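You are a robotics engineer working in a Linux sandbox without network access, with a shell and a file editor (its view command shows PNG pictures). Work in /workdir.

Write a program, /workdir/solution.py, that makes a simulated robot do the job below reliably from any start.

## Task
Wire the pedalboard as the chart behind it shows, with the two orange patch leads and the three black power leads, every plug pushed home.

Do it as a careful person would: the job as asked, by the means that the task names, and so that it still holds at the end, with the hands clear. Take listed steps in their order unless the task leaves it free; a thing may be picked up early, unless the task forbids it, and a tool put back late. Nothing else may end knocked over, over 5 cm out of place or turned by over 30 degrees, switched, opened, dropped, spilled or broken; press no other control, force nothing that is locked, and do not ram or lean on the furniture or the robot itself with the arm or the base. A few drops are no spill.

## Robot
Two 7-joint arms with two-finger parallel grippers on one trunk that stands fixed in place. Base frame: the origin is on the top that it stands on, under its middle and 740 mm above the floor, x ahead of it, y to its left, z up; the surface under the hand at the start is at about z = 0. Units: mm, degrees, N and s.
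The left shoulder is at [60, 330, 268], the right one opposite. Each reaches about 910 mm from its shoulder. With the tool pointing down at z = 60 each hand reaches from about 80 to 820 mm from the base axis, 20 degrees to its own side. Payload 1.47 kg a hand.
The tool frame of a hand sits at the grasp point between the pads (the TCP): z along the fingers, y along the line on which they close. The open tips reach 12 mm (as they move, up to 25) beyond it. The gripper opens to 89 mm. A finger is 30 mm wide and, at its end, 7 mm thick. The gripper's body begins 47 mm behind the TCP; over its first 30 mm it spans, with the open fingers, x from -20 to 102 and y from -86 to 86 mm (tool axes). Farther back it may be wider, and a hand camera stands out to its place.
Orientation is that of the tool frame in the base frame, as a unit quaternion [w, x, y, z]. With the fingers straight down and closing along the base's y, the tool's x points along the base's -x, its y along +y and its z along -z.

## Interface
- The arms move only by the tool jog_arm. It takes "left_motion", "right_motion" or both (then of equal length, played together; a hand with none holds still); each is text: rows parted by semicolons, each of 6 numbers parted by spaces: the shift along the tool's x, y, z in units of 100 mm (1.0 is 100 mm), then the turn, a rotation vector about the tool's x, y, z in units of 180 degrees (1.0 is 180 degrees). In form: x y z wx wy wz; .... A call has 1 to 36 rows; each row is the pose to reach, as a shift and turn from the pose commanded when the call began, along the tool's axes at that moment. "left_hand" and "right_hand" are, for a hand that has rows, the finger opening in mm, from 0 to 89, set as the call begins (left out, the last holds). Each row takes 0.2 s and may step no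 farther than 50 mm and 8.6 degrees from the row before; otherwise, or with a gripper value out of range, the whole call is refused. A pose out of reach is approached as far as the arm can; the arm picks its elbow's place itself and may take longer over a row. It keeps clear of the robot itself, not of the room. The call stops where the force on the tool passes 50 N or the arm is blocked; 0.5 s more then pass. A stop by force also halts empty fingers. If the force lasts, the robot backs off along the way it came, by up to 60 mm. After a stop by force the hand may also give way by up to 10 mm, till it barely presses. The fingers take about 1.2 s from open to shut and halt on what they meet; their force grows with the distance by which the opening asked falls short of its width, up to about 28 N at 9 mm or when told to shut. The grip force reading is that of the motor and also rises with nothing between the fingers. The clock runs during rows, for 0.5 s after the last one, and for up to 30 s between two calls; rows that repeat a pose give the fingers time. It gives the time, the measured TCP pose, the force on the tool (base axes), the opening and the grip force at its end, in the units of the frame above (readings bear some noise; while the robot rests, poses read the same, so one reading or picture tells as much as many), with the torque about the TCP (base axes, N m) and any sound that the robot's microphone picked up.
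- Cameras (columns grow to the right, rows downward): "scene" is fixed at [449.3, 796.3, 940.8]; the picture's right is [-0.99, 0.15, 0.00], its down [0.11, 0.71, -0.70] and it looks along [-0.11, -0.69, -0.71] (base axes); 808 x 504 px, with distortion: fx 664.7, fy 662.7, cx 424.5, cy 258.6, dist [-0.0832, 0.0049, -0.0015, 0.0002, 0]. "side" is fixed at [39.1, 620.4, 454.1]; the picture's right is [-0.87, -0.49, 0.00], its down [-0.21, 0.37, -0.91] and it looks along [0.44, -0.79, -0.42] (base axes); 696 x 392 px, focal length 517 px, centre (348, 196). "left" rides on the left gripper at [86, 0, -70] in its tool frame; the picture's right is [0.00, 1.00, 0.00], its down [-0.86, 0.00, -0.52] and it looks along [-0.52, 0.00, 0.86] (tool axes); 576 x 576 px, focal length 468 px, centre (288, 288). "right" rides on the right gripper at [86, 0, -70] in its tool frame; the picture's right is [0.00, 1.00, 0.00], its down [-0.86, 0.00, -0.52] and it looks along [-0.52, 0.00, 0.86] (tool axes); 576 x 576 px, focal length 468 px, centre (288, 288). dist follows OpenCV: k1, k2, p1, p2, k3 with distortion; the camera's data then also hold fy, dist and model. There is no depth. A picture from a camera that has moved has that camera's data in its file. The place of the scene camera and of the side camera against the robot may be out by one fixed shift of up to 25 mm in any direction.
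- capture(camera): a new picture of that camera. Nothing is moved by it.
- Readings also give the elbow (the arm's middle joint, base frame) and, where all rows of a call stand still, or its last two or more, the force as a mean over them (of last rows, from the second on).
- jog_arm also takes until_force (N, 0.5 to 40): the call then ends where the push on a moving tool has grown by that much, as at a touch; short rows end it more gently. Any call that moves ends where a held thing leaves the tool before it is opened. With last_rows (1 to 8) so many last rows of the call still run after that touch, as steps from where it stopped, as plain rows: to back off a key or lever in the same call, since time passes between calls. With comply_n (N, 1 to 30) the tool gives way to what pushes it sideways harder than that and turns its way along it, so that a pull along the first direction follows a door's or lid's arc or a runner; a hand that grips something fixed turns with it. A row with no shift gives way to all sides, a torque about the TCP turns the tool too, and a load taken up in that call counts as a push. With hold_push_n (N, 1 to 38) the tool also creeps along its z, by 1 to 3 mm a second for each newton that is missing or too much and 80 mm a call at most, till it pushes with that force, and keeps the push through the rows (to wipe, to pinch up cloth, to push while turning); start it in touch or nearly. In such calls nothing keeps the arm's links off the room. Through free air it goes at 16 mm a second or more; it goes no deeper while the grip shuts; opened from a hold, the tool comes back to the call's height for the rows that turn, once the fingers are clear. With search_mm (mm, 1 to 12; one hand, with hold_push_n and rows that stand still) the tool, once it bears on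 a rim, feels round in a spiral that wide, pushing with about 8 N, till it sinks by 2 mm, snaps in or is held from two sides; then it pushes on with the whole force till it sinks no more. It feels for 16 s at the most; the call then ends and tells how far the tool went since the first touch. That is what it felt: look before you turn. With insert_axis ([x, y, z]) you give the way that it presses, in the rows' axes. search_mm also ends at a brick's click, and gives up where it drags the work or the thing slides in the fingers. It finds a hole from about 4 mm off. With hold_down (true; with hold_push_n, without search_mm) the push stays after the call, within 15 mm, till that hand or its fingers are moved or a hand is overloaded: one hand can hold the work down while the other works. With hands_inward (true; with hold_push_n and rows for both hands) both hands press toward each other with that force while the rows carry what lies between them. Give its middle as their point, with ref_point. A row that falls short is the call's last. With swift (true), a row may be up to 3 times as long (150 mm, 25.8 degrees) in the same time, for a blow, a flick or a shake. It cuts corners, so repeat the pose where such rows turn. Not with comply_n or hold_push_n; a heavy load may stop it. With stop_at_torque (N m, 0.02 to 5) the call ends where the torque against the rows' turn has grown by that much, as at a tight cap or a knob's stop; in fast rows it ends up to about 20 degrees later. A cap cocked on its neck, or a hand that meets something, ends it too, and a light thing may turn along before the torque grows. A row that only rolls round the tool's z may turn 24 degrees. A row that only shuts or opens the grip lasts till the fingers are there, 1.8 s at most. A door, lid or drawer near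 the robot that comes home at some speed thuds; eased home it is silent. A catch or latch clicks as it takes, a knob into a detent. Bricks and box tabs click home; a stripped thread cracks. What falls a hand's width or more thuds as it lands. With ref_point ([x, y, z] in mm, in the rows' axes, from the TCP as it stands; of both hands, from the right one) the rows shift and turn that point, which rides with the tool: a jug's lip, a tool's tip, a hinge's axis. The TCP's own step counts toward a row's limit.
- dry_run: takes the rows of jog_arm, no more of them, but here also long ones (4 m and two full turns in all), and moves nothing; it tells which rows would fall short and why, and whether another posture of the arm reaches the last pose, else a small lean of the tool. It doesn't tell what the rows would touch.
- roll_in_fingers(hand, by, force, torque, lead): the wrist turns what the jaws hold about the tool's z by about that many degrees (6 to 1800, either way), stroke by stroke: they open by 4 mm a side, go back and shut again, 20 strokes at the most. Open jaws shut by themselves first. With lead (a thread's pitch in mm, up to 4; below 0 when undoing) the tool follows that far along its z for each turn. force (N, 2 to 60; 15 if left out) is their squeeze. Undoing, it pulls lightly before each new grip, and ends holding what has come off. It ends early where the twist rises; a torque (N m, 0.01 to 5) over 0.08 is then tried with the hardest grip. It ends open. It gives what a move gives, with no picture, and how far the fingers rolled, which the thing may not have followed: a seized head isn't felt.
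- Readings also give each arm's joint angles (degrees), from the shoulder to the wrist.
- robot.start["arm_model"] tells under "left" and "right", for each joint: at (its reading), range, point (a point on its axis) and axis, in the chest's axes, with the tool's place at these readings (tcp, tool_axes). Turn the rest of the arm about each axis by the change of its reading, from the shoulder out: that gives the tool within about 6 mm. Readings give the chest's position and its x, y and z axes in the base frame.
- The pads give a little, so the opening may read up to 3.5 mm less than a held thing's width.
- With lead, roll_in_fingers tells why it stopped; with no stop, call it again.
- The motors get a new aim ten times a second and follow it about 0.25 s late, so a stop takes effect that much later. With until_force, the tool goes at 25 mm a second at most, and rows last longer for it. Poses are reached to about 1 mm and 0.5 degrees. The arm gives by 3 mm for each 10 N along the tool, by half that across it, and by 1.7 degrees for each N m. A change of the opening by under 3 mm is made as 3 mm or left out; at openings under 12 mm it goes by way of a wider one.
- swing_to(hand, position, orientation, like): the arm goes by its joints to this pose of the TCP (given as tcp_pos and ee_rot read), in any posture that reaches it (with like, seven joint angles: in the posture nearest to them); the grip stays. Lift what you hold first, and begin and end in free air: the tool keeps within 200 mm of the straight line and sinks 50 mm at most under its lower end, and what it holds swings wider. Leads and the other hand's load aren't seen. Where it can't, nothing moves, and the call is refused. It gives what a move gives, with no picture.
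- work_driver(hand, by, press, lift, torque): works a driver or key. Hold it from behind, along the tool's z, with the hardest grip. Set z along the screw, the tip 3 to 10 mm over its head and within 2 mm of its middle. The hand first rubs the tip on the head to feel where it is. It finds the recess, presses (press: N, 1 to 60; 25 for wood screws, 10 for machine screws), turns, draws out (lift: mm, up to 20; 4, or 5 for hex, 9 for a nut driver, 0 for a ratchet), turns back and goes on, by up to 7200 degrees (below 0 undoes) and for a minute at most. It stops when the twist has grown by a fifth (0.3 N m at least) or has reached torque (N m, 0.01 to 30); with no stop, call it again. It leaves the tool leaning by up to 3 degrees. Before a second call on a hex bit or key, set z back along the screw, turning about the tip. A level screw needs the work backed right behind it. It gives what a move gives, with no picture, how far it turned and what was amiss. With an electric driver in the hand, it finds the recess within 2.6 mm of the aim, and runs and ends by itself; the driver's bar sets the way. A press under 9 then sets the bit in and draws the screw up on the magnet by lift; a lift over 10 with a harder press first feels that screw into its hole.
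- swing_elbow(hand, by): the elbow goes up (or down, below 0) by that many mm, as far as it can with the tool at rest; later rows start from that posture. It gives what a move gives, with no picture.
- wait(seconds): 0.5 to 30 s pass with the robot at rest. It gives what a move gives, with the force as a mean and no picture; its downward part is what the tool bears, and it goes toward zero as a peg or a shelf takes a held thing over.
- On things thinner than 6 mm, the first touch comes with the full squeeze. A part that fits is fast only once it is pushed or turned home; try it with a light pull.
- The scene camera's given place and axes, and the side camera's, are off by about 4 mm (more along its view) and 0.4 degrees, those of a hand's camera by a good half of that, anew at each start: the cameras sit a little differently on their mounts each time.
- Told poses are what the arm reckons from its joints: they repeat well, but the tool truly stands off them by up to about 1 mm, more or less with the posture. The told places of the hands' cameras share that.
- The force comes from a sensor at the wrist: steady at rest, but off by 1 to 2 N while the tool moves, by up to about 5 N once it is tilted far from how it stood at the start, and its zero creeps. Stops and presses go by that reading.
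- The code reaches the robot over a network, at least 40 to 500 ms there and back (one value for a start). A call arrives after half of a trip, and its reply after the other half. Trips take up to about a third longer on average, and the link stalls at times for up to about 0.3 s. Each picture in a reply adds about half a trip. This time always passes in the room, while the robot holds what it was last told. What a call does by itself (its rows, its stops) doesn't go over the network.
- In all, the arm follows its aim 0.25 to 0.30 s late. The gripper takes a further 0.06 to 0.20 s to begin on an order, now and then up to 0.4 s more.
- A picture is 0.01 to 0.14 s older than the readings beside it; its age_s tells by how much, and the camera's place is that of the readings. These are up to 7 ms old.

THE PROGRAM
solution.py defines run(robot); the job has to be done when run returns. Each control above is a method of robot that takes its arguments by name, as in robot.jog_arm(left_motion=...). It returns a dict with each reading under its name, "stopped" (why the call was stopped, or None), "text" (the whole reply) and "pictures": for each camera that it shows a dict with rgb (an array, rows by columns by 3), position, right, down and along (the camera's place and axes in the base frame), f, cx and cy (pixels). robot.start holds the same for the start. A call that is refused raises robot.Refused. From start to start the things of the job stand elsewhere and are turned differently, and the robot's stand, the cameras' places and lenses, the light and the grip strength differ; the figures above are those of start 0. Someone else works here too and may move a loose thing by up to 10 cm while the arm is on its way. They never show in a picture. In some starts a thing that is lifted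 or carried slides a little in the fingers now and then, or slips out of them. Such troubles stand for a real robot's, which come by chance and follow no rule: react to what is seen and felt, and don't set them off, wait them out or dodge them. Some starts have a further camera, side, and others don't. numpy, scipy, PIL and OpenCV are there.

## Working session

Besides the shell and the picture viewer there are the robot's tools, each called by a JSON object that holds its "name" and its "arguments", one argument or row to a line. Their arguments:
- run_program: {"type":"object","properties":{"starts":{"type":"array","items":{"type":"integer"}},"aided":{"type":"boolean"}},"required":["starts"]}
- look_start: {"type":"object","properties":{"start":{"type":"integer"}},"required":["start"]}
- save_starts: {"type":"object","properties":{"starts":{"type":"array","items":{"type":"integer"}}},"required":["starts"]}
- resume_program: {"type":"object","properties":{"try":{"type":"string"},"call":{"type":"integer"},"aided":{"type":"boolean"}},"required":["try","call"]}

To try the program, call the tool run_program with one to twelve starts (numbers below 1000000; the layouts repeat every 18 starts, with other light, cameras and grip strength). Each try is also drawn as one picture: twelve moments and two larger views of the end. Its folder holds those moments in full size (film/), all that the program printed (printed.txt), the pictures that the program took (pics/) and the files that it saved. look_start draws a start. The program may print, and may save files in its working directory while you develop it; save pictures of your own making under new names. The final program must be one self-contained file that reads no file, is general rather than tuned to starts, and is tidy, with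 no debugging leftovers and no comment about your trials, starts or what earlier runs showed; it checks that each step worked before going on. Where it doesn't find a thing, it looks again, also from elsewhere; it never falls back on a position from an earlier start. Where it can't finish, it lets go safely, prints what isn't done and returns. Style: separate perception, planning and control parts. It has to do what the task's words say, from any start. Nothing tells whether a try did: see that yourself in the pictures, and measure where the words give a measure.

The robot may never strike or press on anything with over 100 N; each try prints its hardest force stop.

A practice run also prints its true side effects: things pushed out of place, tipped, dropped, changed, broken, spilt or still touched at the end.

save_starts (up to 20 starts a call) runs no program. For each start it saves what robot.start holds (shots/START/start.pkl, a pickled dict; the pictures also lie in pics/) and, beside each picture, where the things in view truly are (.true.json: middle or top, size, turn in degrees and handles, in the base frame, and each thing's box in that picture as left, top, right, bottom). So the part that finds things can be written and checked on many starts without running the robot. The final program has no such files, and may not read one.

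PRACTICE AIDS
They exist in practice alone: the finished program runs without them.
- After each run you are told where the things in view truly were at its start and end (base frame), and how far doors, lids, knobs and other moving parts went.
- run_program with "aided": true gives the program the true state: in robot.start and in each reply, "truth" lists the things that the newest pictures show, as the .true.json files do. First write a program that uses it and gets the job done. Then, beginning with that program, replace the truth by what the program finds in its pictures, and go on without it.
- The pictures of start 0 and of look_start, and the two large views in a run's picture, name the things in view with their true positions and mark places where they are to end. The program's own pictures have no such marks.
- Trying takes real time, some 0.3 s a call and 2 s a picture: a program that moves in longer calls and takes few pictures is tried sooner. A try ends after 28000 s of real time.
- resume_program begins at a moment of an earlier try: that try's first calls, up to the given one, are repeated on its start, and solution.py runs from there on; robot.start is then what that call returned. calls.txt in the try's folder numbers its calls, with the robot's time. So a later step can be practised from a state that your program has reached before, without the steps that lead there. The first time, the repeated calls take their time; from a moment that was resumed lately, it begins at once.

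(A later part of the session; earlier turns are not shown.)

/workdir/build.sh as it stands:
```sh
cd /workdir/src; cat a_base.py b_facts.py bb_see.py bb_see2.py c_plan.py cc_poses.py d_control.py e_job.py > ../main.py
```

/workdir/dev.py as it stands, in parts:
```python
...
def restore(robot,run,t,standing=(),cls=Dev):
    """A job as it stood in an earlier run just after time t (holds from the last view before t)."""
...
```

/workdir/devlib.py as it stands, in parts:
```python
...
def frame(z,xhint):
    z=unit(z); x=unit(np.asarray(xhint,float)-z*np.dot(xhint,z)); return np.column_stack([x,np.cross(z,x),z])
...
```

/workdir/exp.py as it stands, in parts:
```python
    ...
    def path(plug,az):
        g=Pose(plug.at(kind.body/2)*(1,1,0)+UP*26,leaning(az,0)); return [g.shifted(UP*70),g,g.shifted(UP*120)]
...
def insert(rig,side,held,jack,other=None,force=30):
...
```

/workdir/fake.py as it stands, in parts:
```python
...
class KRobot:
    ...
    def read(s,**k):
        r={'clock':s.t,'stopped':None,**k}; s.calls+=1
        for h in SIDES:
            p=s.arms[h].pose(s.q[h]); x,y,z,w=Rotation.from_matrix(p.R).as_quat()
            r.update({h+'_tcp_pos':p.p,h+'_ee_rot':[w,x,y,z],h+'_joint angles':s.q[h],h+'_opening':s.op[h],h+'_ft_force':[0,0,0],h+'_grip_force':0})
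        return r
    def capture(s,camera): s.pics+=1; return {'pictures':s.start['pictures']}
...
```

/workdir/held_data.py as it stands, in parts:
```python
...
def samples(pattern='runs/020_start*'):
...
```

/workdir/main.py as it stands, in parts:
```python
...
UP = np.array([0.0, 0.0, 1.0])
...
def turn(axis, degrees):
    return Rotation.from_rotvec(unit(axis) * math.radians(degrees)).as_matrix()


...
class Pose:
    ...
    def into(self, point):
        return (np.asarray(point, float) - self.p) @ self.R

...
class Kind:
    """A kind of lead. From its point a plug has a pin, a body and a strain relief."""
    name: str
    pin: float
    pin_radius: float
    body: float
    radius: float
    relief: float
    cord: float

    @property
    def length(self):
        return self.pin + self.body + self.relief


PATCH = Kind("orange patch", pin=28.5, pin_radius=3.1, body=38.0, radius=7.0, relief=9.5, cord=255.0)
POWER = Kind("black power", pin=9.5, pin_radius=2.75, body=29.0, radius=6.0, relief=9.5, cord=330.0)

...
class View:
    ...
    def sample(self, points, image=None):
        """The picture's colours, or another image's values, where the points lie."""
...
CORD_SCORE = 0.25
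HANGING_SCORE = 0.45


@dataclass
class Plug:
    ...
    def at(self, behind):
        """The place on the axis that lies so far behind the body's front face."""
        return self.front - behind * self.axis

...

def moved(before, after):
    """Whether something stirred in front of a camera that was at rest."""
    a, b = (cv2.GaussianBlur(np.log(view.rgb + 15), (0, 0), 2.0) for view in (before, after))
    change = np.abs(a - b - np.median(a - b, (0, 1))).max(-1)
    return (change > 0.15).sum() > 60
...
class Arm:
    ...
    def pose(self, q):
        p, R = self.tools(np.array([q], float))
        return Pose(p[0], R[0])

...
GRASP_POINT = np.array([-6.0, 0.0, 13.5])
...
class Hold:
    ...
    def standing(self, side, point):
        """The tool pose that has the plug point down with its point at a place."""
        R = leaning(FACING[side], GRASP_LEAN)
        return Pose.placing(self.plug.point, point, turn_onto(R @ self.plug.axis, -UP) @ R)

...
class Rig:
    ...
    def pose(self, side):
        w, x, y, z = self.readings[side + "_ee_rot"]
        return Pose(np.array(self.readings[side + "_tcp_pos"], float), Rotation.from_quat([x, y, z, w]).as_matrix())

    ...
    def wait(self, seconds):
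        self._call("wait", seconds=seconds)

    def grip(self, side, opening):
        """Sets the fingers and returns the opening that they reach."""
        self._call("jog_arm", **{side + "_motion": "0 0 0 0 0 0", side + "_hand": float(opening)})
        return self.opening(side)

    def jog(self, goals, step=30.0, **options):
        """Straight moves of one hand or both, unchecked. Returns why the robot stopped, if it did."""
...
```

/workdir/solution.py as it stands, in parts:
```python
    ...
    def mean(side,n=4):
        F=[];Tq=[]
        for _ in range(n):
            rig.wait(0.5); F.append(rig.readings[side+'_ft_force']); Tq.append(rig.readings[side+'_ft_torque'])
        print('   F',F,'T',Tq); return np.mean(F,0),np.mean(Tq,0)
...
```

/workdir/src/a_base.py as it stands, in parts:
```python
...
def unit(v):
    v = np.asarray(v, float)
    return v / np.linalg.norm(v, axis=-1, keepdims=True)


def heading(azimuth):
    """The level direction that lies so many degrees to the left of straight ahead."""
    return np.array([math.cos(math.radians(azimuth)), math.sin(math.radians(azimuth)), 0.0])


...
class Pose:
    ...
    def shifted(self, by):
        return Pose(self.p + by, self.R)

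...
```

```bash
cd /workdir && python3 - <<'E'
import re
s=open('src/bb_see2.py').read()
new='''def clearest_step(places, profile, near, reach, pitch=0.2):
    """Where a profile rises most within reach of a place, or None if it has no clear step there."""
    slope = ndimage.gaussian_filter1d(profile, 0.35 / pitch, order=1)
    rise = ndimage.uniform_filter1d(slope, round(1.4 / pitch)) * round(1.4 / pitch)
    k = np.argmax(np.where(np.abs(places - near) < reach, rise, 0))
    weights = np.maximum(slope - 0.4 * slope[k], 0) * (np.abs(places - places[k]) < 1)
    return weights @ places / weights.sum() if rise[k] > EDGE_STEP else None


def held_plug(view, pose, plug):
    """Fits the slide and the tilt of a plug between the pads to the ends of its body in the hand's own view.

    Plugs are given in the tool's frame. The body's seeming length tells the tilt, so it takes both
    ends; a black plug's rear end doesn't show against its strain relief.
    """
    kind, camera = plug.kind, pose.into(view.camera.p)

    def flank(plug, behind):
        return plug.at(np.asarray(behind)[..., None]) + 0.93 * kind.radius * np.cross(ACROSS_PADS, plug.axis)

    def bearing(points):
        return np.arctan2(points[..., 0] - camera[0], points[..., 2] - camera[2])

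    places = np.arange(-14, kind.body + 14, 0.2)
    strip = flank(plug, places)[:, None] + np.linspace(-1.5, 1.5, 9)[:, None] * ACROSS_PADS
    red, green, blue = np.log(view.sample(pose.out(strip)).mean(1) + 30).T
    if kind is PATCH:
        ends = {kind.bevel: clearest_step(places, red - blue, 0, 11), kind.body: clearest_step(places, -red, kind.body, 11)}
    else:
        ends = {kind.bevel: clearest_step(places, -(red + green + blue) / 3, 0, 12)}
    ends = {behind: bearing(flank(plug, seen)) for behind, seen in ends.items() if seen is not None}

    def moved_by(slide, tilt):
        axis, pivot = turn(ACROSS_PADS, tilt) @ plug.axis, (GRASP_POINT - plug.front) @ plug.axis
        return replace(plug, front=plug.at(-pivot) + (slide - pivot) * axis, axis=axis)

    def misses(values):
        return [1000 * (bearing(flank(moved_by(*values), behind)) - seen) for behind, seen in ends.items()] + list(values * (0.01, 0.2))

    return moved_by(*least_squares(misses, np.zeros(2)).x)


def moved(before, after):'''
s=s.replace('def moved(before, after):',new).replace('HANGING_SCORE = 0.45\n','HANGING_SCORE = 0.45\nEDGE_STEP = 0.15\nACROSS_PADS = np.array([0.0, 1.0, 0.0])\n')
open('src/bb_see2.py','w').write(s)
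s=open('src/b_facts.py').read()
s=s.replace("    radius: float\n    relief","    radius: float\n    bevel: float\n    relief").replace("radius=7.0, relief","radius=7.0, bevel=1.3, relief").replace("radius=6.0, relief","radius=6.0, bevel=1.0, relief")
open('src/b_facts.py','w').write(s)
E
sh build.sh; cat > held_test.py <<'E'
from held_data import *
import main
S=samples(); cs=main.clearest_step; log=[]
def spy(places,profile,near,reach):
    r=cs(places,profile,near,reach); slope=ndimage.gaussian_filter1d(profile,1.75,order=1); rise=ndimage.uniform_filter1d(slope,7)*7
    log.append(f"{np.where(np.abs(places-near)<reach,rise,0).max():.2f}@{'  -  ' if r is None else f'{r-near:5.1f}'}"); return r
main.clearest_step=spy
for kind in (PATCH,POWER):
  for i,v in enumerate(S):
    if v.plug.kind is not kind: continue
    out=[]
    for u in (v.shut,v):
        p,R,_,_=u.hands[u.side]; log.clear(); q=held_plug(u,Pose(p,R),v.plug); c=kind.length/2-kind.pin
        tilt=np.degrees(np.cross(v.plug.axis,q.axis)[1]); out.append(f"{' '.join(log)} slide {(q.front-v.plug.front)@v.plug.axis:5.1f} tilt {tilt:5.1f}")
    print(f'{i:2d}',v.run,v.side[0],' | '.join(out),f' true slide {v.err@v.plug.axis:5.1f} tilt {v.tilt}')
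E
python3 held_test.py
```

```text
 0 21 r 0.65@  1.4 0.74@ -0.2 slide   0.1 tilt  -0.9 | 0.64@  1.2 0.60@ -0.2 slide   0.1 tilt  -0.4  true slide   0.4 tilt 0
 1 21 l 0.72@  1.8 0.80@  1.5 slide  -1.1 tilt   3.3 | 0.55@  1.9 0.77@  1.9 slide  -1.4 tilt   4.1  true slide  -1.2 tilt 5
 2 21 l 0.72@  1.8 0.80@  1.5 slide  -1.1 tilt   3.3 | 0.07@  -   0.76@  4.5 slide  -4.5 tilt   0.0  true slide -13.2 tilt 71
 3 21 l 0.72@  1.8 0.80@  1.5 slide  -1.1 tilt   3.3 | 0.03@  -   0.58@  4.3 slide  -4.3 tilt   0.0  true slide -14.1 tilt 74
 4 21 r 0.58@  1.6 0.85@  0.2 slide  -0.2 tilt  -0.4 | 0.64@  0.6 0.60@ -0.4 slide   0.5 tilt   0.8  true slide   1.0 tilt 1
 5 21 l 0.74@  1.5 0.92@  0.7 slide  -0.5 tilt   1.4 | 0.42@  1.5 0.78@  0.8 slide  -0.6 tilt   1.9  true slide  -0.3 tilt 1
 9 21 r 0.60@ 10.3 0.82@ -0.6 slide  -6.2 tilt -23.4 | 0.39@  8.4 0.62@ -1.6 slide  -4.1 tilt -21.1  true slide  -0.7 tilt 21
10 21 r 0.60@ 10.3 0.82@ -0.6 slide  -6.2 tilt -23.4 | 0.02@  -   0.93@  1.7 slide  -1.7 tilt   0.0  true slide  -1.2 tilt 10
11 21 r 0.60@ 10.3 0.82@ -0.6 slide  -6.2 tilt -23.4 | 0.15@  1.0 1.04@  4.1 slide  -3.5 tilt  21.3  true slide  -3.6 tilt 10
12 21 r 0.68@  0.7 0.84@ -0.6 slide   0.6 tilt  -0.2 | 0.05@  -   0.70@ -1.2 slide   1.2 tilt  -0.0  true slide   1.3 tilt 1
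13 21 l 0.69@  2.5 0.79@  1.8 slide  -1.5 tilt   1.8 | 0.83@  1.5 0.77@  1.0 slide  -0.7 tilt   2.7  true slide  -0.9 tilt 3
19 22 r 0.64@  1.2 0.66@ -0.4 slide   0.2 tilt  -0.9 | 0.57@  1.2 0.64@ -0.2 slide   0.1 tilt  -0.3  true slide  -0.1 tilt 0
20 22 l 0.65@  1.9 0.83@  1.9 slide  -1.3 tilt   4.1 | 0.48@  2.2 0.81@  2.2 slide  -1.6 tilt   4.4  true slide  -1.6 tilt 4
21 22 l 0.65@  1.9 0.83@  1.9 slide  -1.3 tilt   4.1 | 0.03@  -   0.74@  4.0 slide  -4.0 tilt   0.0  true slide -12.7 tilt 73
22 22 l 0.65@  1.9 0.83@  1.9 slide  -1.3 tilt   4.1 | 0.04@  -   0.46@  4.1 slide  -4.1 tilt   0.0  true slide -14.5 tilt 76
23 22 r 0.45@ -0.4 0.62@ -1.8 slide   1.8 tilt  -0.1 | 0.58@ -1.2 0.53@ -2.4 slide   2.4 tilt   0.1  true slide   2.9 tilt 1
24 22 l 0.68@  2.7 0.79@  1.9 slide  -1.7 tilt   1.6 | 0.34@  3.7 0.73@  2.6 slide  -2.5 tilt   0.7  true slide  -3.1 tilt 1
27 22 r 0.55@  2.9 0.59@  2.0 slide  -1.8 tilt   1.4 | 0.21@  0.8 0.59@  2.6 slide  -1.7 tilt  11.9  true slide  -2.5 tilt 1
28 22 l 0.66@  1.8 0.79@  1.9 slide  -1.4 tilt   4.2 | 0.78@  1.7 0.73@  1.9 slide  -1.3 tilt   4.7  true slide  -2.2 tilt 4
29 22 l 0.66@  1.8 0.79@  1.9 slide  -1.4 tilt   4.2 | 0.77@  4.8 0.74@  5.3 slide  -4.5 tilt   6.5  true slide  -4.7 tilt 30
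30 22 l 0.66@  1.8 0.79@  1.9 slide  -1.4 tilt   4.2 | 0.03@  -   0.74@  5.2 slide  -5.2 tilt   0.0  true slide -15.6 tilt 75
31 22 r 0.01@  -   0.29@  5.2 slide  -5.2 tilt   0.0 | 0.25@  6.4 0.52@ -2.0 slide  -2.1 tilt -17.3  true slide   2.2 tilt 2
32 22 l 0.69@  2.7 0.88@  2.2 slide  -1.8 tilt   2.9 | 0.77@  3.4 0.84@  2.9 slide  -2.5 tilt   2.6  true slide  -2.5 tilt 2
37 26 r 0.53@  3.2 0.72@  2.0 slide  -1.9 tilt   0.3 | 0.59@  3.5 0.68@  2.3 slide  -2.3 tilt   0.5  true slide  -1.8 tilt 1
38 26 l 0.76@  1.8 0.79@  1.7 slide  -1.3 tilt   3.6 | 0.47@  2.1 0.97@  2.1 slide  -1.6 tilt   4.0  true slide  -1.8 tilt 3
41 26 r 0.56@  0.9 0.94@ -0.1 slide   0.3 tilt   0.9 | 0.26@  1.2 0.74@  0.1 slide  -0.0 tilt   0.8  true slide  -0.6 tilt 1
42 26 l 0.83@  1.5 0.88@  0.8 slide  -0.6 tilt   1.9 | 0.85@  0.8 0.88@  0.3 slide   0.1 tilt   2.6  true slide   0.2 tilt 1
49 31 r 0.55@  2.9 0.64@  1.8 slide  -1.7 tilt   0.7 | 0.58@  1.9 0.66@  1.1 slide  -0.9 tilt   1.5  true slide  -1.2 tilt 2
50 31 l 0.65@  1.7 0.78@  1.5 slide  -1.0 tilt   3.3 | 0.56@  1.6 0.85@  1.5 slide  -1.0 tilt   4.0  true slide  -1.1 tilt 3
56 31 r 0.61@  1.0 0.67@ -0.2 slide   0.2 tilt   0.3 | 0.02@  -   0.57@ -0.1 slide   0.1 tilt  -0.0  true slide   1.1 tilt 1
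57 31 l 0.71@  2.0 0.63@  1.8 slide  -1.4 tilt   3.6 | 0.72@  1.1 0.79@  1.2 slide  -0.7 tilt   4.6  true slide  -1.2 tilt 3
70 35 r 0.58@  1.3 0.70@ -0.4 slide   0.2 tilt  -1.4 | 0.56@  1.4 0.70@ -0.2 slide   0.1 tilt  -1.2  true slide   0.5 tilt 1
71 35 l 0.68@  1.9 0.70@  0.8 slide  -0.7 tilt   0.8 | 0.47@  2.0 0.70@  0.9 slide  -0.8 tilt   0.8  true slide  -0.7 tilt 1
74 35 r 0.64@  3.9 0.74@  2.8 slide  -2.7 tilt   0.6 | 0.07@  -   0.75@  3.0 slide  -3.0 tilt   0.0  true slide  -2.2 tilt 2
75 35 l 0.70@  1.6 0.56@  0.6 slide  -0.5 tilt   0.8 | 0.83@  2.2 0.55@  1.3 slide  -1.1 tilt   1.4  true slide  -0.8 tilt 1
80 42 r 0.58@  2.5 0.83@  0.8 slide  -1.0 tilt  -1.2 | 0.67@  2.0 0.61@  0.5 slide  -0.6 tilt  -0.6  true slide  -0.6 tilt 0
81 42 l 0.76@  0.7 0.75@ -0.3 slide   0.5 tilt   0.9 | 0.38@  1.3 0.84@  0.2 slide  -0.1 tilt   0.8  true slide  -0.2 tilt 1
84 42 r 0.64@  1.0 0.79@ -0.6 slide   0.5 tilt  -0.7 | 0.00@  -   0.61@ -0.4 slide   0.4 tilt  -0.0  true slide   0.3 tilt 0
85 42 l 0.74@  2.4 0.81@  1.6 slide  -1.4 tilt   1.9 | 0.86@  1.8 0.77@  1.3 slide  -0.9 tilt   2.9  true slide  -1.2 tilt 1
 6 21 r 0.69@  0.9 slide   0.1 tilt   0.0 | 0.49@  0.7 slide   0.3 tilt   0.0  true slide   0.1 tilt 3
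 7 21 r 0.69@  0.9 slide   0.1 tilt   0.0 | 0.41@-10.1 slide  11.1 tilt   0.0  true slide  -2.3 tilt 2
 8 21 l 0.66@  1.1 slide  -0.1 tilt  -0.0 | 0.75@-11.5 slide  12.5 tilt   0.0  true slide   0.2 tilt 1
14 21 l 0.53@  0.8 slide   0.2 tilt   0.0 | 0.29@ -8.9 slide   9.9 tilt   0.0  true slide  -0.2 tilt 2
15 21 r 0.70@  0.9 slide   0.1 tilt   0.0 | 0.84@-11.9 slide  12.9 tilt   0.0  true slide   0.0 tilt 1
16 21 r 0.70@  0.9 slide   0.1 tilt   0.0 | 0.92@ -8.9 slide   9.9 tilt   0.0  true slide  -2.0 tilt 2
17 21 r 0.73@  0.9 slide   0.1 tilt   0.0 | 0.76@-11.4 slide  12.4 tilt   0.0  true slide   0.5 tilt 1
18 21 l 0.58@  1.0 slide   0.0 tilt   0.0 | 0.38@  0.7 slide   0.3 tilt   0.0  true slide  -1.2 tilt 2
25 22 r 0.69@  0.5 slide   0.5 tilt   0.0 | 0.44@-12.1 slide  13.1 tilt   0.0  true slide  -0.3 tilt 2
26 22 l 0.65@  0.2 slide   0.8 tilt   0.0 | 0.65@-11.5 slide  12.5 tilt   0.0  true slide  -0.7 tilt 0
33 22 l 0.64@  1.2 slide  -0.2 tilt  -0.0 | 0.40@  0.9 slide   0.1 tilt   0.0  true slide  -1.0 tilt 1
34 22 r 0.67@ -6.3 slide   7.3 tilt   0.0 | 0.82@ -0.2 slide   1.2 tilt   0.0  true slide   0.7 tilt 1
35 22 r 0.76@  0.5 slide   0.5 tilt   0.0 | 0.79@-11.2 slide  12.2 tilt   0.0  true slide  -0.3 tilt 1
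36 22 l 0.58@  0.8 slide   0.2 tilt   0.0 | 0.43@  1.2 slide  -0.2 tilt  -0.0  true slide  -1.4 tilt 1
39 26 r 0.58@  0.7 slide   0.3 tilt   0.0 | 0.41@  1.1 slide  -0.1 tilt  -0.0  true slide  -0.3 tilt 0
40 26 l 0.50@  0.6 slide   0.4 tilt   0.0 | 0.76@-11.2 slide  12.2 tilt   0.0  true slide  -0.6 tilt 1
43 26 l 0.66@  1.0 slide  -0.0 tilt  -0.0 | 0.98@-12.1 slide  13.1 tilt   0.0  true slide  -1.1 tilt 2
44 26 r 0.69@ -6.1 slide   7.1 tilt   0.0 | 0.79@  0.6 slide   0.4 tilt   0.0  true slide   0.1 tilt 0
45 26 r 0.68@ -6.1 slide   7.1 tilt   0.0 | 0.71@-10.8 slide  11.8 tilt   0.0  true slide  -0.6 tilt 2
46 26 l 0.61@  1.0 slide   0.0 tilt   0.0 | 0.42@  0.9 slide   0.1 tilt   0.0  true slide  -0.7 tilt 1
47 26 r 0.06@  -   slide   0.0 tilt   0.0 | 0.31@-10.0 slide  11.0 tilt   0.0  true slide   0.4 tilt 6
48 26 l 0.42@  0.2 slide   0.8 tilt   0.0 | 0.02@  -   slide   0.0 tilt   0.0  true slide  -1.0 tilt 0
51 31 r 0.70@  0.1 slide   0.9 tilt   0.0 | 0.39@ -7.2 slide   8.2 tilt   0.0  true slide   0.4 tilt 5
52 31 r 0.70@  0.1 slide   0.9 tilt   0.0 | 0.58@  5.2 slide  -4.2 tilt  -0.0  true slide  -3.9 tilt 3
53 31 l 0.49@  6.3 slide  -5.3 tilt  -0.0 | 0.78@-11.2 slide  12.2 tilt   0.0  true slide  -1.0 tilt 7
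54 31 l 0.49@  6.3 slide  -5.3 tilt  -0.0 | 0.80@ -9.8 slide  10.8 tilt   0.0  true slide  -9.3 tilt 38
55 31 l 0.49@  6.3 slide  -5.3 tilt  -0.0 | 0.74@ -9.0 slide  10.0 tilt   0.0  true slide  -9.1 tilt 40
58 31 l 0.48@  1.0 slide  -0.0 tilt  -0.0 | 0.87@-12.0 slide  13.0 tilt   0.0  true slide  -1.1 tilt 1
59 31 l 0.48@  1.0 slide  -0.0 tilt  -0.0 | 0.91@ -9.1 slide  10.1 tilt   0.0  true slide  -6.2 tilt 3
60 31 l 0.48@  1.0 slide  -0.0 tilt  -0.0 | 0.87@-10.1 slide  11.1 tilt   0.0  true slide  -5.4 tilt 1
61 31 l 0.57@  1.0 slide   0.0 tilt   0.0 | 0.88@-11.5 slide  12.5 tilt   0.0  true slide  -0.7 tilt 2
62 31 l 0.57@  1.0 slide   0.0 tilt   0.0 | 0.91@ -9.6 slide  10.6 tilt   0.0  true slide  -2.3 tilt 4
63 31 r 0.56@  0.6 slide   0.4 tilt   0.0 | 0.75@ -1.0 slide   2.0 tilt   0.0  true slide   1.6 tilt 3
64 31 r 0.56@  0.6 slide   0.4 tilt   0.0 | 0.83@ -9.1 slide  10.1 tilt   0.0  true slide  -2.1 tilt 8
65 31 r 0.56@  0.6 slide   0.4 tilt   0.0 | 0.86@  5.8 slide  -4.8 tilt  -0.0  true slide  -3.6 tilt 29
66 31 l 0.06@  -   slide   0.0 tilt   0.0 | 0.42@-12.5 slide  13.5 tilt   0.0  true slide   0.1 tilt 1
67 31 r 0.66@  0.4 slide   0.6 tilt   0.0 | 0.75@  0.6 slide   0.4 tilt   0.0  true slide   0.2 tilt 2
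68 31 r 0.58@  0.6 slide   0.4 tilt   0.0 | 0.70@-12.1 slide  13.1 tilt   0.0  true slide   0.7 tilt 1
69 31 l 0.50@  0.8 slide   0.2 tilt   0.0 | 0.30@  1.0 slide   0.0 tilt   0.0  true slide  -1.1 tilt 1
72 35 r 0.68@ -5.7 slide   6.7 tilt   0.0 | 0.40@  1.1 slide  -0.1 tilt  -0.0  true slide   0.5 tilt 2
73 35 l 0.55@ -6.1 slide   7.1 tilt   0.0 | 0.75@-11.1 slide  12.1 tilt   0.0  true slide  -0.1 tilt 2
76 35 l 0.59@ -6.2 slide   7.2 tilt   0.0 | 0.35@-12.5 slide  13.5 tilt   0.0  true slide  -0.1 tilt 1
77 35 r 0.71@  1.0 slide   0.0 tilt   0.0 | 0.77@-11.3 slide  12.3 tilt   0.0  true slide   0.4 tilt 1
78 35 r 0.72@ -5.7 slide   6.7 tilt   0.0 | 0.62@-10.3 slide  11.3 tilt   0.0  true slide  -0.2 tilt 1
79 35 l 0.71@  1.2 slide  -0.2 tilt  -0.0 | 0.34@ -0.2 slide   1.2 tilt   0.0  true slide   0.1 tilt 0
82 42 r 0.93@ -5.7 slide   6.7 tilt   0.0 | 0.42@-11.1 slide  12.1 tilt   0.0  true slide  -0.7 tilt 2
83 42 l 0.67@  1.1 slide  -0.1 tilt  -0.0 | 0.51@  1.8 slide  -0.8 tilt  -0.0  true slide  -1.6 tilt 0
86 42 l 0.70@  1.0 slide  -0.0 tilt  -0.0 | 0.52@-12.4 slide  13.4 tilt   0.0  true slide  -1.8 tilt 0
87 42 r 0.80@ -5.7 slide   6.7 tilt   0.0 | 0.93@-10.7 slide  11.6 tilt   0.0  true slide  -0.7 tilt 2
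88 42 r 0.74@ -5.9 slide   6.9 tilt   0.0 | 0.87@-10.5 slide  11.5 tilt   0.0  true slide  -1.1 tilt 3
89 42 l 0.58@  9.6 slide  -8.6 tilt  -0.0 | 0.51@  9.0 slide  -8.0 tilt  -0.0  true slide  -4.7 tilt 2
90 42 l 0.58@  9.6 slide  -8.6 tilt  -0.0 | 0.78@ -8.3 slide   9.3 tilt   0.0  true slide -10.0 tilt 40
91 42 l 0.58@  9.6 slide  -8.6 tilt  -0.0 | 0.18@  7.9 slide  -6.9 tilt  -0.0  true slide  -9.9 tilt 39
92 42 r 0.06@  -   slide   0.0 tilt   0.0 | 0.84@-11.9 slide  12.9 tilt   0.0  true slide   0.8 tilt 1
93 42 l 0.79@  1.2 slide  -0.2 tilt  -0.0 | 0.75@-10.8 slide  11.8 tilt   0.0  true slide  -2.0 tilt 2
```

```bash
cd /workdir && python3 - <<'E'
s=open('src/bb_see2.py').read()
a=s.index('def clearest_step'); b=s.index('def held_plug')
s=s[:a]+'''def first_drop(places, profile):
    """The first of the places, 0.2 mm apart, at which a profile drops clearly; or None."""
    slope = -ndimage.gaussian_filter1d(profile, 1.75, order=1)
    drop = 7 * ndimage.uniform_filter1d(slope, 7)
    clear = (drop > EDGE_STEP) & (drop == ndimage.maximum_filter1d(drop, 11))
    if not clear.any():
        return None
    k = np.argmax(clear)
    weights = np.maximum(slope - 0.4 * slope[k], 0) * (np.abs(places - places[k]) < 1)
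    return weights @ places / weights.sum()


'''+s[b:]
a=s.index('    places = np.arange(-14, kind.body'); b=s.index('    def moved_by')
s=s[:a]+'''    if kind is PATCH:
        searches = [(kind.bevel, -1, (1, 0, -1)), (kind.body, 1, (1, 0, 0))]
    else:
        searches = [(kind.bevel, -1, (-0.4, -0.4, -0.4))]
    ends = {}
    for behind, outward, colour in searches:
        places = behind + outward * np.arange(-12, 8, 0.2)
        strip = flank(plug, places)[:, None] + np.linspace(-1.5, 1.5, 9)[:, None] * ACROSS_PADS
        seen = first_drop(places, np.log(view.sample(pose.out(strip)).mean(1) + 30) @ colour)
        if seen is not None:
            ends[behind] = bearing(flank(plug, seen))

'''+s[b:]
s=s.replace('EDGE_STEP = 0.15','EDGE_STEP = 0.3')
open('src/bb_see2.py','w').write(s)
s=open('src/b_facts.py').read().replace("bevel=1.0","bevel=0.6"); open('src/b_facts.py','w').write(s)
E
sh build.sh; python3 - <<'E'
import re
s=open('/workdir/held_test.py').read()
a=s.index('S=samples()'); b=s.index('for kind in')
s=s[:a]+'''S=samples(); cs=main.first_drop; log=[]
def spy(places,profile):
    r=cs(places,profile); log.append('  -  ' if r is None else f'{r:5.1f}'); return r
main.first_drop=spy
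'''+s[b:]
open('/workdir/held_test.py','w').write(s)
E
python3 held_test.py | awk '{ if (NR>39 || $1==9||$1==10||$1==11||$1==27||$1==31||$1==24||$1==41) print }'
```

```text
 9 21 r  10.3  37.4 slide  -6.2 tilt -23.4 |   8.4  36.4 slide  -4.1 tilt -21.1  true slide  -0.7 tilt 21
10 21 r  10.3  37.4 slide  -6.2 tilt -23.4 |   -    39.7 slide  -1.7 tilt   0.0  true slide  -1.2 tilt 10
11 21 r  10.3  37.4 slide  -6.2 tilt -23.4 |   -    42.1 slide  -4.1 tilt   0.0  true slide  -3.6 tilt 10
24 22 l   2.8  39.9 slide  -1.7 tilt   1.5 |   3.7  40.6 slide  -2.5 tilt   0.7  true slide  -3.1 tilt 1
27 22 r   2.9  40.0 slide  -1.8 tilt   1.4 |   -    40.6 slide  -2.6 tilt   0.0  true slide  -2.5 tilt 1
31 22 r   -     -   slide   0.0 tilt   0.0 |   -    36.0 slide   2.0 tilt  -0.0  true slide   2.2 tilt 2
41 26 r   0.9  37.9 slide   0.3 tilt   0.9 |   -    38.1 slide  -0.1 tilt   0.0  true slide  -0.6 tilt 1
 6 21 r   0.9 slide  -0.3 tilt  -0.0 |   0.7 slide  -0.1 tilt  -0.0  true slide   0.1 tilt 3
 7 21 r   0.9 slide  -0.3 tilt  -0.0 |   3.2 slide  -2.6 tilt  -0.0  true slide  -2.3 tilt 2
 8 21 l   1.1 slide  -0.5 tilt  -0.0 |   0.2 slide   0.4 tilt   0.0  true slide   0.2 tilt 1
14 21 l   0.8 slide  -0.2 tilt  -0.0 |   0.2 slide   0.4 tilt   0.0  true slide  -0.2 tilt 2
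15 21 r   0.9 slide  -0.3 tilt  -0.0 |   0.7 slide  -0.1 tilt  -0.0  true slide   0.0 tilt 1
16 21 r   0.9 slide  -0.3 tilt  -0.0 |   3.0 slide  -2.4 tilt  -0.0  true slide  -2.0 tilt 2
17 21 r   0.9 slide  -0.3 tilt  -0.0 |   0.4 slide   0.2 tilt   0.0  true slide   0.5 tilt 1
18 21 l   1.0 slide  -0.4 tilt  -0.0 |   0.7 slide  -0.1 tilt  -0.0  true slide  -1.2 tilt 2
25 22 r   0.5 slide   0.1 tilt   0.0 |   0.3 slide   0.3 tilt   0.0  true slide  -0.3 tilt 2
26 22 l   0.2 slide   0.4 tilt   0.0 |   0.3 slide   0.3 tilt   0.0  true slide  -0.7 tilt 0
33 22 l   1.2 slide  -0.6 tilt  -0.0 |   0.9 slide  -0.3 tilt  -0.0  true slide  -1.0 tilt 1
34 22 r   0.4 slide   0.2 tilt   0.0 |  -0.2 slide   0.8 tilt   0.0  true slide   0.7 tilt 1
35 22 r   0.5 slide   0.1 tilt   0.0 |   0.6 slide   0.0 tilt   0.0  true slide  -0.3 tilt 1
36 22 l   0.8 slide  -0.2 tilt  -0.0 |   1.2 slide  -0.6 tilt  -0.0  true slide  -1.4 tilt 1
39 26 r   0.7 slide  -0.1 tilt  -0.0 |   1.1 slide  -0.5 tilt  -0.0  true slide  -0.3 tilt 0
40 26 l   0.6 slide  -0.0 tilt  -0.0 |  -0.1 slide   0.7 tilt   0.0  true slide  -0.6 tilt 1
43 26 l   1.0 slide  -0.4 tilt  -0.0 |   1.0 slide  -0.4 tilt  -0.0  true slide  -1.1 tilt 2
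44 26 r   0.8 slide  -0.2 tilt  -0.0 |   0.6 slide  -0.0 tilt  -0.0  true slide   0.1 tilt 0
45 26 r   0.9 slide  -0.3 tilt  -0.0 |   0.7 slide  -0.1 tilt  -0.0  true slide  -0.6 tilt 2
46 26 l   1.0 slide  -0.4 tilt  -0.0 |   0.9 slide  -0.3 tilt  -0.0  true slide  -0.7 tilt 1
47 26 r   -   slide   0.0 tilt   0.0 |   -   slide   0.0 tilt   0.0  true slide   0.4 tilt 6
48 26 l   0.2 slide   0.4 tilt   0.0 |   -   slide   0.0 tilt   0.0  true slide  -1.0 tilt 0
51 31 r   0.1 slide   0.5 tilt   0.0 |   0.4 slide   0.2 tilt   0.0  true slide   0.4 tilt 5
52 31 r   0.1 slide   0.5 tilt   0.0 |   5.2 slide  -4.6 tilt  -0.0  true slide  -3.9 tilt 3
53 31 l   6.3 slide  -5.7 tilt  -0.0 |   6.6 slide  -6.0 tilt  -0.0  true slide  -1.0 tilt 7
54 31 l   6.3 slide  -5.7 tilt  -0.0 |  -5.3 slide   5.9 tilt   0.0  true slide  -9.3 tilt 38
55 31 l   6.3 slide  -5.7 tilt  -0.0 |   -   slide   0.0 tilt   0.0  true slide  -9.1 tilt 40
58 31 l   1.0 slide  -0.4 tilt  -0.0 |   -   slide   0.0 tilt   0.0  true slide  -1.1 tilt 1
59 31 l   1.0 slide  -0.4 tilt  -0.0 |   5.8 slide  -5.2 tilt  -0.0  true slide  -6.2 tilt 3
60 31 l   1.0 slide  -0.4 tilt  -0.0 |   5.8 slide  -5.2 tilt  -0.0  true slide  -5.4 tilt 1
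61 31 l   1.0 slide  -0.4 tilt  -0.0 |   -   slide   0.0 tilt   0.0  true slide  -0.7 tilt 2
62 31 l   1.0 slide  -0.4 tilt  -0.0 |   3.0 slide  -2.4 tilt  -0.0  true slide  -2.3 tilt 4
63 31 r   0.6 slide  -0.0 tilt  -0.0 |  -1.0 slide   1.6 tilt   0.0  true slide   1.6 tilt 3
64 31 r   0.6 slide  -0.0 tilt  -0.0 |   3.0 slide  -2.4 tilt  -0.0  true slide  -2.1 tilt 8
65 31 r   0.6 slide  -0.0 tilt  -0.0 |   5.8 slide  -5.2 tilt  -0.0  true slide  -3.6 tilt 29
66 31 l   -   slide   0.0 tilt   0.0 |   -   slide   0.0 tilt   0.0  true slide   0.1 tilt 1
67 31 r   0.4 slide   0.2 tilt   0.0 |   0.6 slide  -0.0 tilt  -0.0  true slide   0.2 tilt 2
68 31 r   0.6 slide  -0.0 tilt  -0.0 |   0.0 slide   0.6 tilt   0.0  true slide   0.7 tilt 1
69 31 l   0.8 slide  -0.2 tilt  -0.0 |   1.0 slide  -0.4 tilt  -0.0  true slide  -1.1 tilt 1
72 35 r   1.1 slide  -0.5 tilt  -0.0 |   1.1 slide  -0.5 tilt  -0.0  true slide   0.5 tilt 2
73 35 l   1.1 slide  -0.5 tilt  -0.0 |   0.9 slide  -0.3 tilt  -0.0  true slide  -0.1 tilt 2
76 35 l   0.8 slide  -0.2 tilt  -0.0 |   0.3 slide   0.3 tilt   0.0  true slide  -0.1 tilt 1
77 35 r   1.0 slide  -0.4 tilt  -0.0 |   0.9 slide  -0.3 tilt  -0.0  true slide   0.4 tilt 1
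78 35 r   0.9 slide  -0.3 tilt  -0.0 |   1.5 slide  -0.9 tilt  -0.0  true slide  -0.2 tilt 1
79 35 l   1.2 slide  -0.6 tilt  -0.0 |  -0.2 slide   0.8 tilt   0.0  true slide   0.1 tilt 0
82 42 r   1.1 slide  -0.5 tilt  -0.0 |   1.3 slide  -0.7 tilt  -0.0  true slide  -0.7 tilt 2
83 42 l   1.1 slide  -0.5 tilt  -0.0 |   1.8 slide  -1.2 tilt  -0.0  true slide  -1.6 tilt 0
86 42 l   1.0 slide  -0.4 tilt  -0.0 |   1.1 slide  -0.5 tilt  -0.0  true slide  -1.8 tilt 0
87 42 r   1.1 slide  -0.5 tilt  -0.0 |   1.1 slide  -0.5 tilt  -0.0  true slide  -0.7 tilt 2
88 42 r   1.0 slide  -0.4 tilt  -0.0 |   1.6 slide  -1.0 tilt  -0.0  true slide  -1.1 tilt 3
89 42 l   9.6 slide  -9.0 tilt  -0.0 |   9.0 slide  -8.4 tilt  -0.0  true slide  -4.7 tilt 2
90 42 l   9.6 slide  -9.0 tilt  -0.0 |   -   slide   0.0 tilt   0.0  true slide -10.0 tilt 40
91 42 l   9.6 slide  -9.0 tilt  -0.0 |   -   slide   0.0 tilt   0.0  true slide  -9.9 tilt 39
92 42 r   -   slide   0.0 tilt   0.0 |  -0.1 slide   0.7 tilt   0.0  true slide   0.8 tilt 1
93 42 l   1.2 slide  -0.6 tilt  -0.0 |   1.4 slide  -0.8 tilt  -0.0  true slide  -2.0 tilt 2
```

```bash
cd /workdir && sed -n 306,320p runs/020_start26/calls.txt; cat > solution.py <<'E'
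import sys; sys.path.insert(0,'/workdir')
from dev import *
def run(robot):
    job=restore(robot,'020_start26',600,('TUNER OUT','FUZZ IN','FUZZ 12V','supply 12V')); rig=job.rig
    def snap(label):
        for cam in ('right','left','scene','side'):
            try: robot.capture(camera=cam)
            except robot.Refused: pass
        r=rig.readings; print(label,r['right_tcp_pos'],r['right_ft_force'],r['right_ft_torque'],r['right_opening'])
    snap('in')
    rig.grip('right',21); del job.holds['right']; job.room.standing['FUZZ OUT']=PATCH
    p0=rig.pose('right'); back=-heading(90)
    rig.jog({'right':p0.shifted(30*back+45*UP)},until_force=6); snap('stopped')
    p=rig.pose('right'); rig.jog({'right':p.shifted(3*unit(p.p-p0.p))},step=1); rig.wait(0.5); snap('pulled')
E
```

```text
306 588.2 s jog_arm
307 589.9 s jog_arm
308 591.5 s jog_arm
309 594.5 s jog_arm
310 594.6 s capture
311 594.9 s capture
312 600.1 s jog_arm
313 601.2 s jog_arm
314 603.8 s jog_arm
315 605.3 s jog_arm
316 607.0 s jog_arm
317 608.9 s jog_arm
318 610.5 s jog_arm
319 613.3 s jog_arm
320 613.5 s capture
```

{"name": "resume_program", "arguments": {
  "try": "020_start26",
  "call": 312,
  "aided": true
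}}

```text
start 26: the program ran to its end; ended at 616 s after 16 calls; force stops 0; side effects: pb patch0 b is still touched; pb power0 is still touched; picture: runs/022_start26/film.png
truly, at the start (base frame, mm): orange patch lead middle [276.0, -247.0, 3.0]; orange patch plug middle [192.0, -193.0, 7.0], turned -93.0 degrees; orange patch plug middle [190.0, -229.0, 7.0], turned -93.0 degrees; orange patch lead middle [301.0, -327.0, 3.0]; orange patch plug middle [203.0, -301.0, 7.0], turned -95.0 degrees; orange patch plug middle [200.0, -337.0, 7.0], turned -95.0 degrees; black power lead middle [291.0, 94.0, 5.0]; black power plug middle [218.0, 55.0, 6.0], turned -88.0 degrees; black power plug middle [219.0, 19.0, 6.0], turned -88.0 degrees; black power lead middle [372.0, 168.0, 3.0]; black power plug middle [271.0, 201.0, 6.0], turned -101.0 degrees; black power plug middle [266.0, 166.0, 6.0], turned -99.0 degrees; black power lead middle [298.0, 195.0, 3.0]; black power plug middle [205.0, 241.0, 6.0], turned -105.0 degrees; black power plug middle [189.0, 208.0, 6.0], turned -105.0 degrees; wiring chart middle [634.0, -117.0, 133.0], turned -90.0 degrees
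truly, at the end (base frame, mm): orange patch lead middle [359.0, 4.0, 179.0]; orange patch plug middle [398.0, -50.0, 72.0], turned -29.0 degrees; orange patch plug middle [355.0, 70.0, 187.0], turned -155.0 degrees; orange patch lead middle [357.0, -139.0, 140.0]; orange patch plug middle [398.0, -158.0, 72.0], turned 35.0 degrees; orange patch plug middle [398.0, -110.0, 72.0], turned -172.0 degrees; black power lead middle [453.0, -55.0, 113.0]; black power plug middle [467.0, -80.0, 89.0], turned -142.0 degrees; black power plug middle [399.0, -81.0, 79.0], turned 46.0 degrees; black power lead middle [372.0, 168.0, 3.0]; black power plug middle [271.0, 201.0, 6.0], turned -100.0 degrees; black power plug middle [266.0, 166.0, 6.0], turned -99.0 degrees; black power lead middle [298.0, 195.0, 3.0]; black power plug middle [205.0, 241.0, 6.0], turned -105.0 degrees; black power plug middle [189.0, 208.0, 6.0], turned -105.0 degrees; wiring chart middle [634.0, -117.0, 133.0], turned -90.0 degrees
truly, parts that move: white shipping box lid flap turns from 90 (shut) to 0 (open) degrees: 0 at the start, 0 to 0 on the way, 0 at the end
in [398.6, -60.8, 103.1] [-0.1, 1.2, 0.3] [-0.02, -0.03, -0.03] 14.0
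611 s:     run/<module>: stopped in row 2 (right hand): the force on the tool changed by as much as was asked; the  heard None
stopped [397.6, -78.9, 129.9] [0.4, 1.2, -0.7] [-0.05, 0.1, 0.03] 20.8
pulled [398.6, -80.6, 131.7] [-0.7, 2.9, -2.7] [-0.06, 0.06, 0.0] 20.4
```

```bash
cd /workdir && ls runs/022_start26/pics runs/022_start26/film; python3 - <<'E'
import cv2,glob,numpy as np
F=sorted(glob.glob('/workdir/runs/022_start26/pics/*.png')); print(F)
ims=[cv2.imread(f) for f in F]
def g(im): return (255*(im/255.)**0.65).astype(np.uint8)
R=[g(i) for f,i in zip(F,ims) if 'right' in f][-3:]; L=[g(i) for f,i in zip(F,ims) if 'left' in f][-3:]
cv2.imwrite('/workdir/tmp/a.png',np.vstack([np.hstack(R),np.hstack(L)]))
E
```

```text
runs/022_start26/film:
00_0s.png
01_25s.png
02_60s.png
03_88s.png
04_112s.png
05_143s.png
06_212s.png
07_272s.png
08_351s.png
09_441s.png
10_607s.png
11_616s.png

runs/022_start26/pics:
359_right.json
359_right.png
360_left.json
360_left.png
361_scene.json
361_scene.png
362_side.json
362_side.png
365_right.json
365_right.png
366_left.json
366_left.png
367_scene.json
367_scene.png
368_side.json
368_side.png
371_right.json
371_right.png
372_left.json
372_left.png
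373_scene.json
373_scene.png
374_side.json
374_side.png
['/workdir/runs/022_start26/pics/359_right.png', '/workdir/runs/022_start26/pics/360_left.png', '/workdir/runs/022_start26/pics/361_scene.png', '/workdir/runs/022_start26/pics/362_side.png', '/workdir/runs/022_start26/pics/365_right.png', '/workdir/runs/022_start26/pics/366_left.png', '/workdir/runs/022_start26/pics/367_scene.png', '/workdir/runs/022_start26/pics/368_side.png', '/workdir/runs/022_start26/pics/371_right.png', '/workdir/runs/022_start26/pics/372_left.png', '/workdir/runs/022_start26/pics/373_scene.png', '/workdir/runs/022_start26/pics/374_side.png']
```

View /workdir/tmp/a.png

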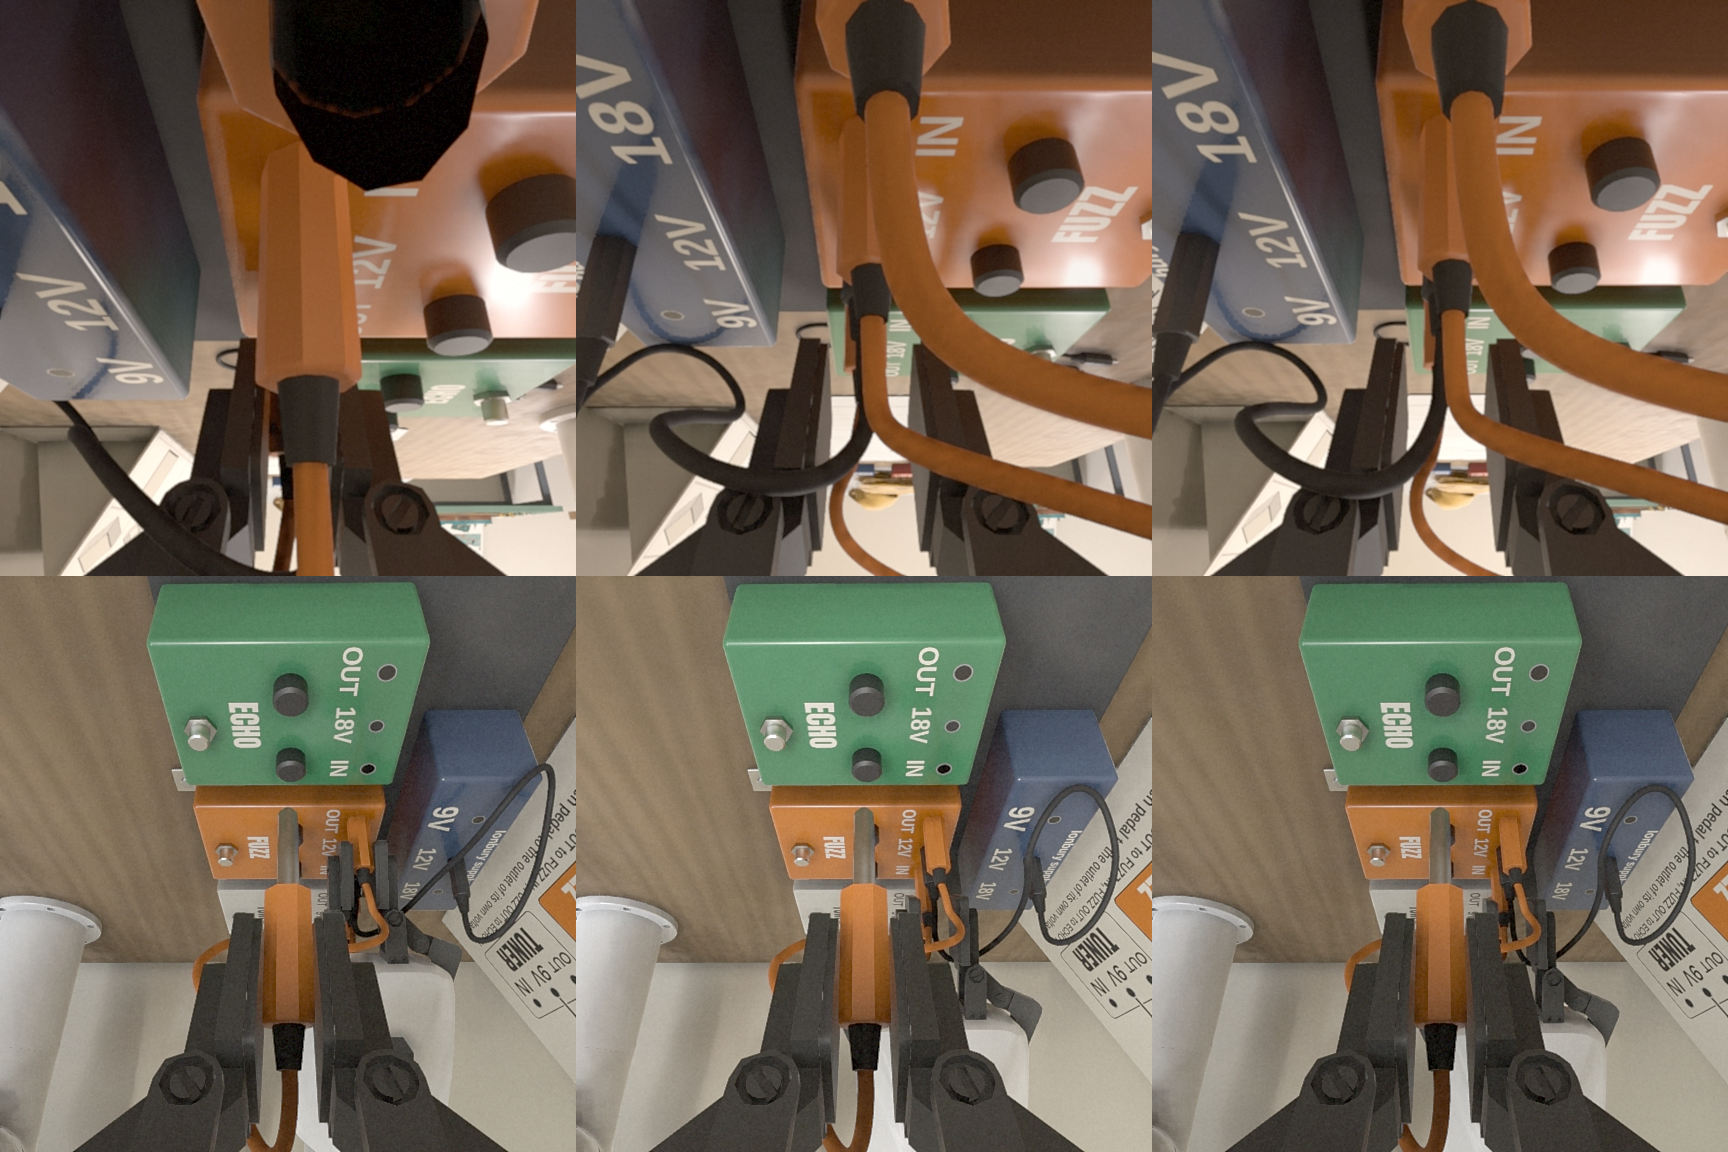

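View /workdir/runs/022_start26/film.png

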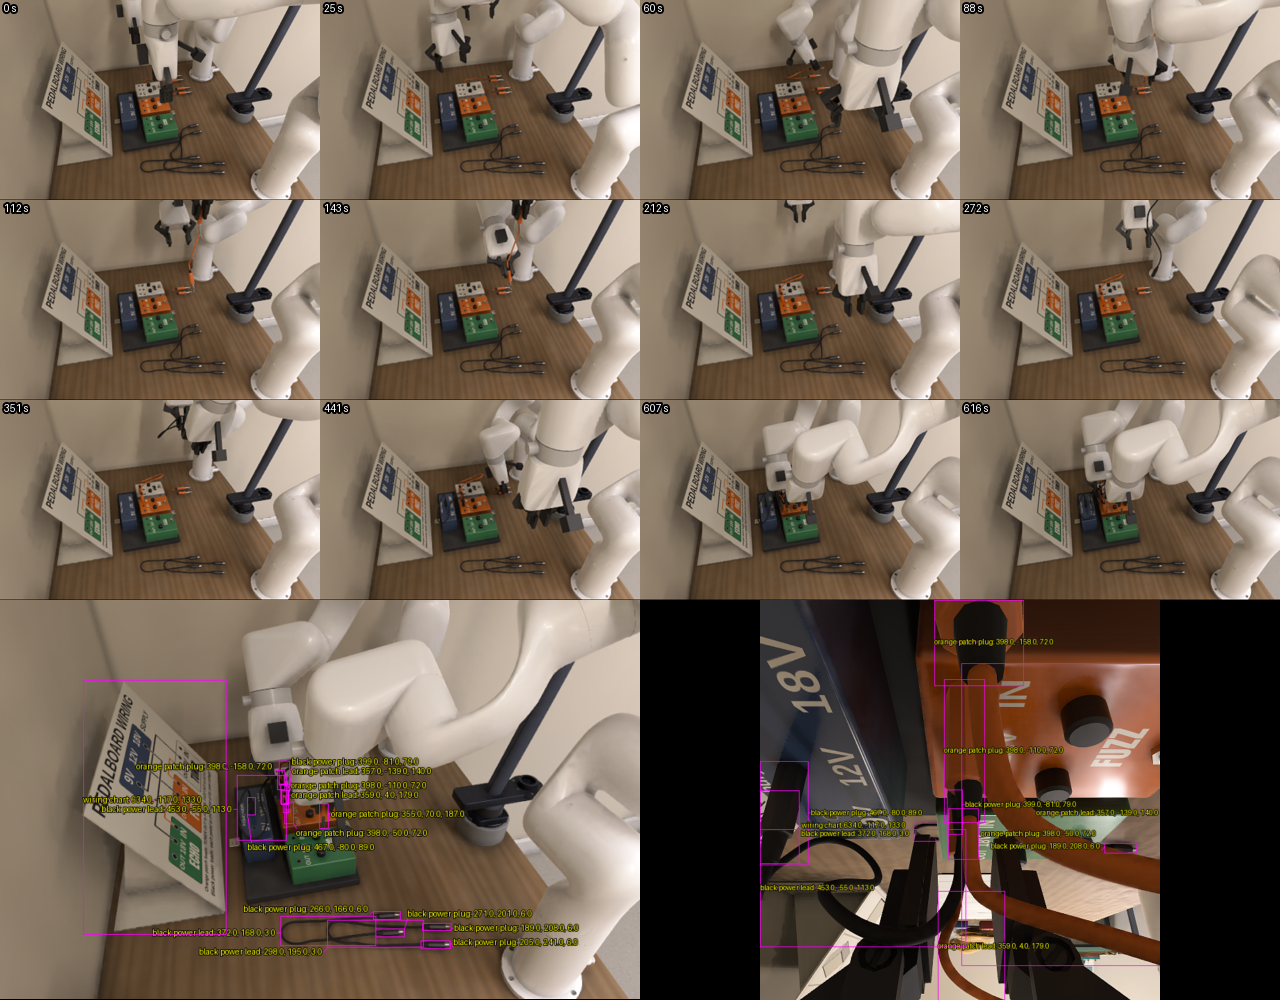

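```bash
cd /workdir && cat > solution.py <<'E'
import sys; sys.path.insert(0,'/workdir')
from dev import *
def run(robot):
    job=restore(robot,'020_start26',600,('TUNER OUT','FUZZ IN','FUZZ 12V','supply 12V')); rig=job.rig
    def snap(label,pic=True):
        if pic: robot.capture(camera='right'); robot.capture(camera='left')
        r=rig.readings; print(label,r['right_tcp_pos'],r['right_ft_force'],r['right_ft_torque'],r['right_opening'])
    rig.grip('right',21); del job.holds['right']; job.room.standing['FUZZ OUT']=PATCH
    p0=rig.pose('right'); back=-heading(90)
    rig.jog({'right':p0.shifted(30*back+45*UP)},until_force=6); snap('stopped',False)
    p=rig.pose('right')
    for name,d in (('up',UP),('back',back),('+x',np.array([1.,0,0])),('-x',np.array([-1.,0,0])),('fwd-up',unit(UP-back))):
        s=rig.jog({'right':p.shifted(25*d)},step=2,until_force=8); q=rig.pose('right'); print(name,'went',q.p-p.p,bool(s))
        if s:
            rig.jog({'right':q.shifted(4*d)},step=1); rig.wait(0.5); snap('  pulled',name=='up')
        rig.jog({'right':p},step=5,until_force=8)
    for op in (40,10):
        rig.grip('right',op); snap(f'open {op}')
        s=rig.jog({'right':p.shifted(25*UP)},step=2,until_force=8); q=rig.pose('right'); print(op,'up went',q.p-p.p,bool(s))
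        rig.jog({'right':p},step=5,until_force=8)
E
```

```text
(no output)
```

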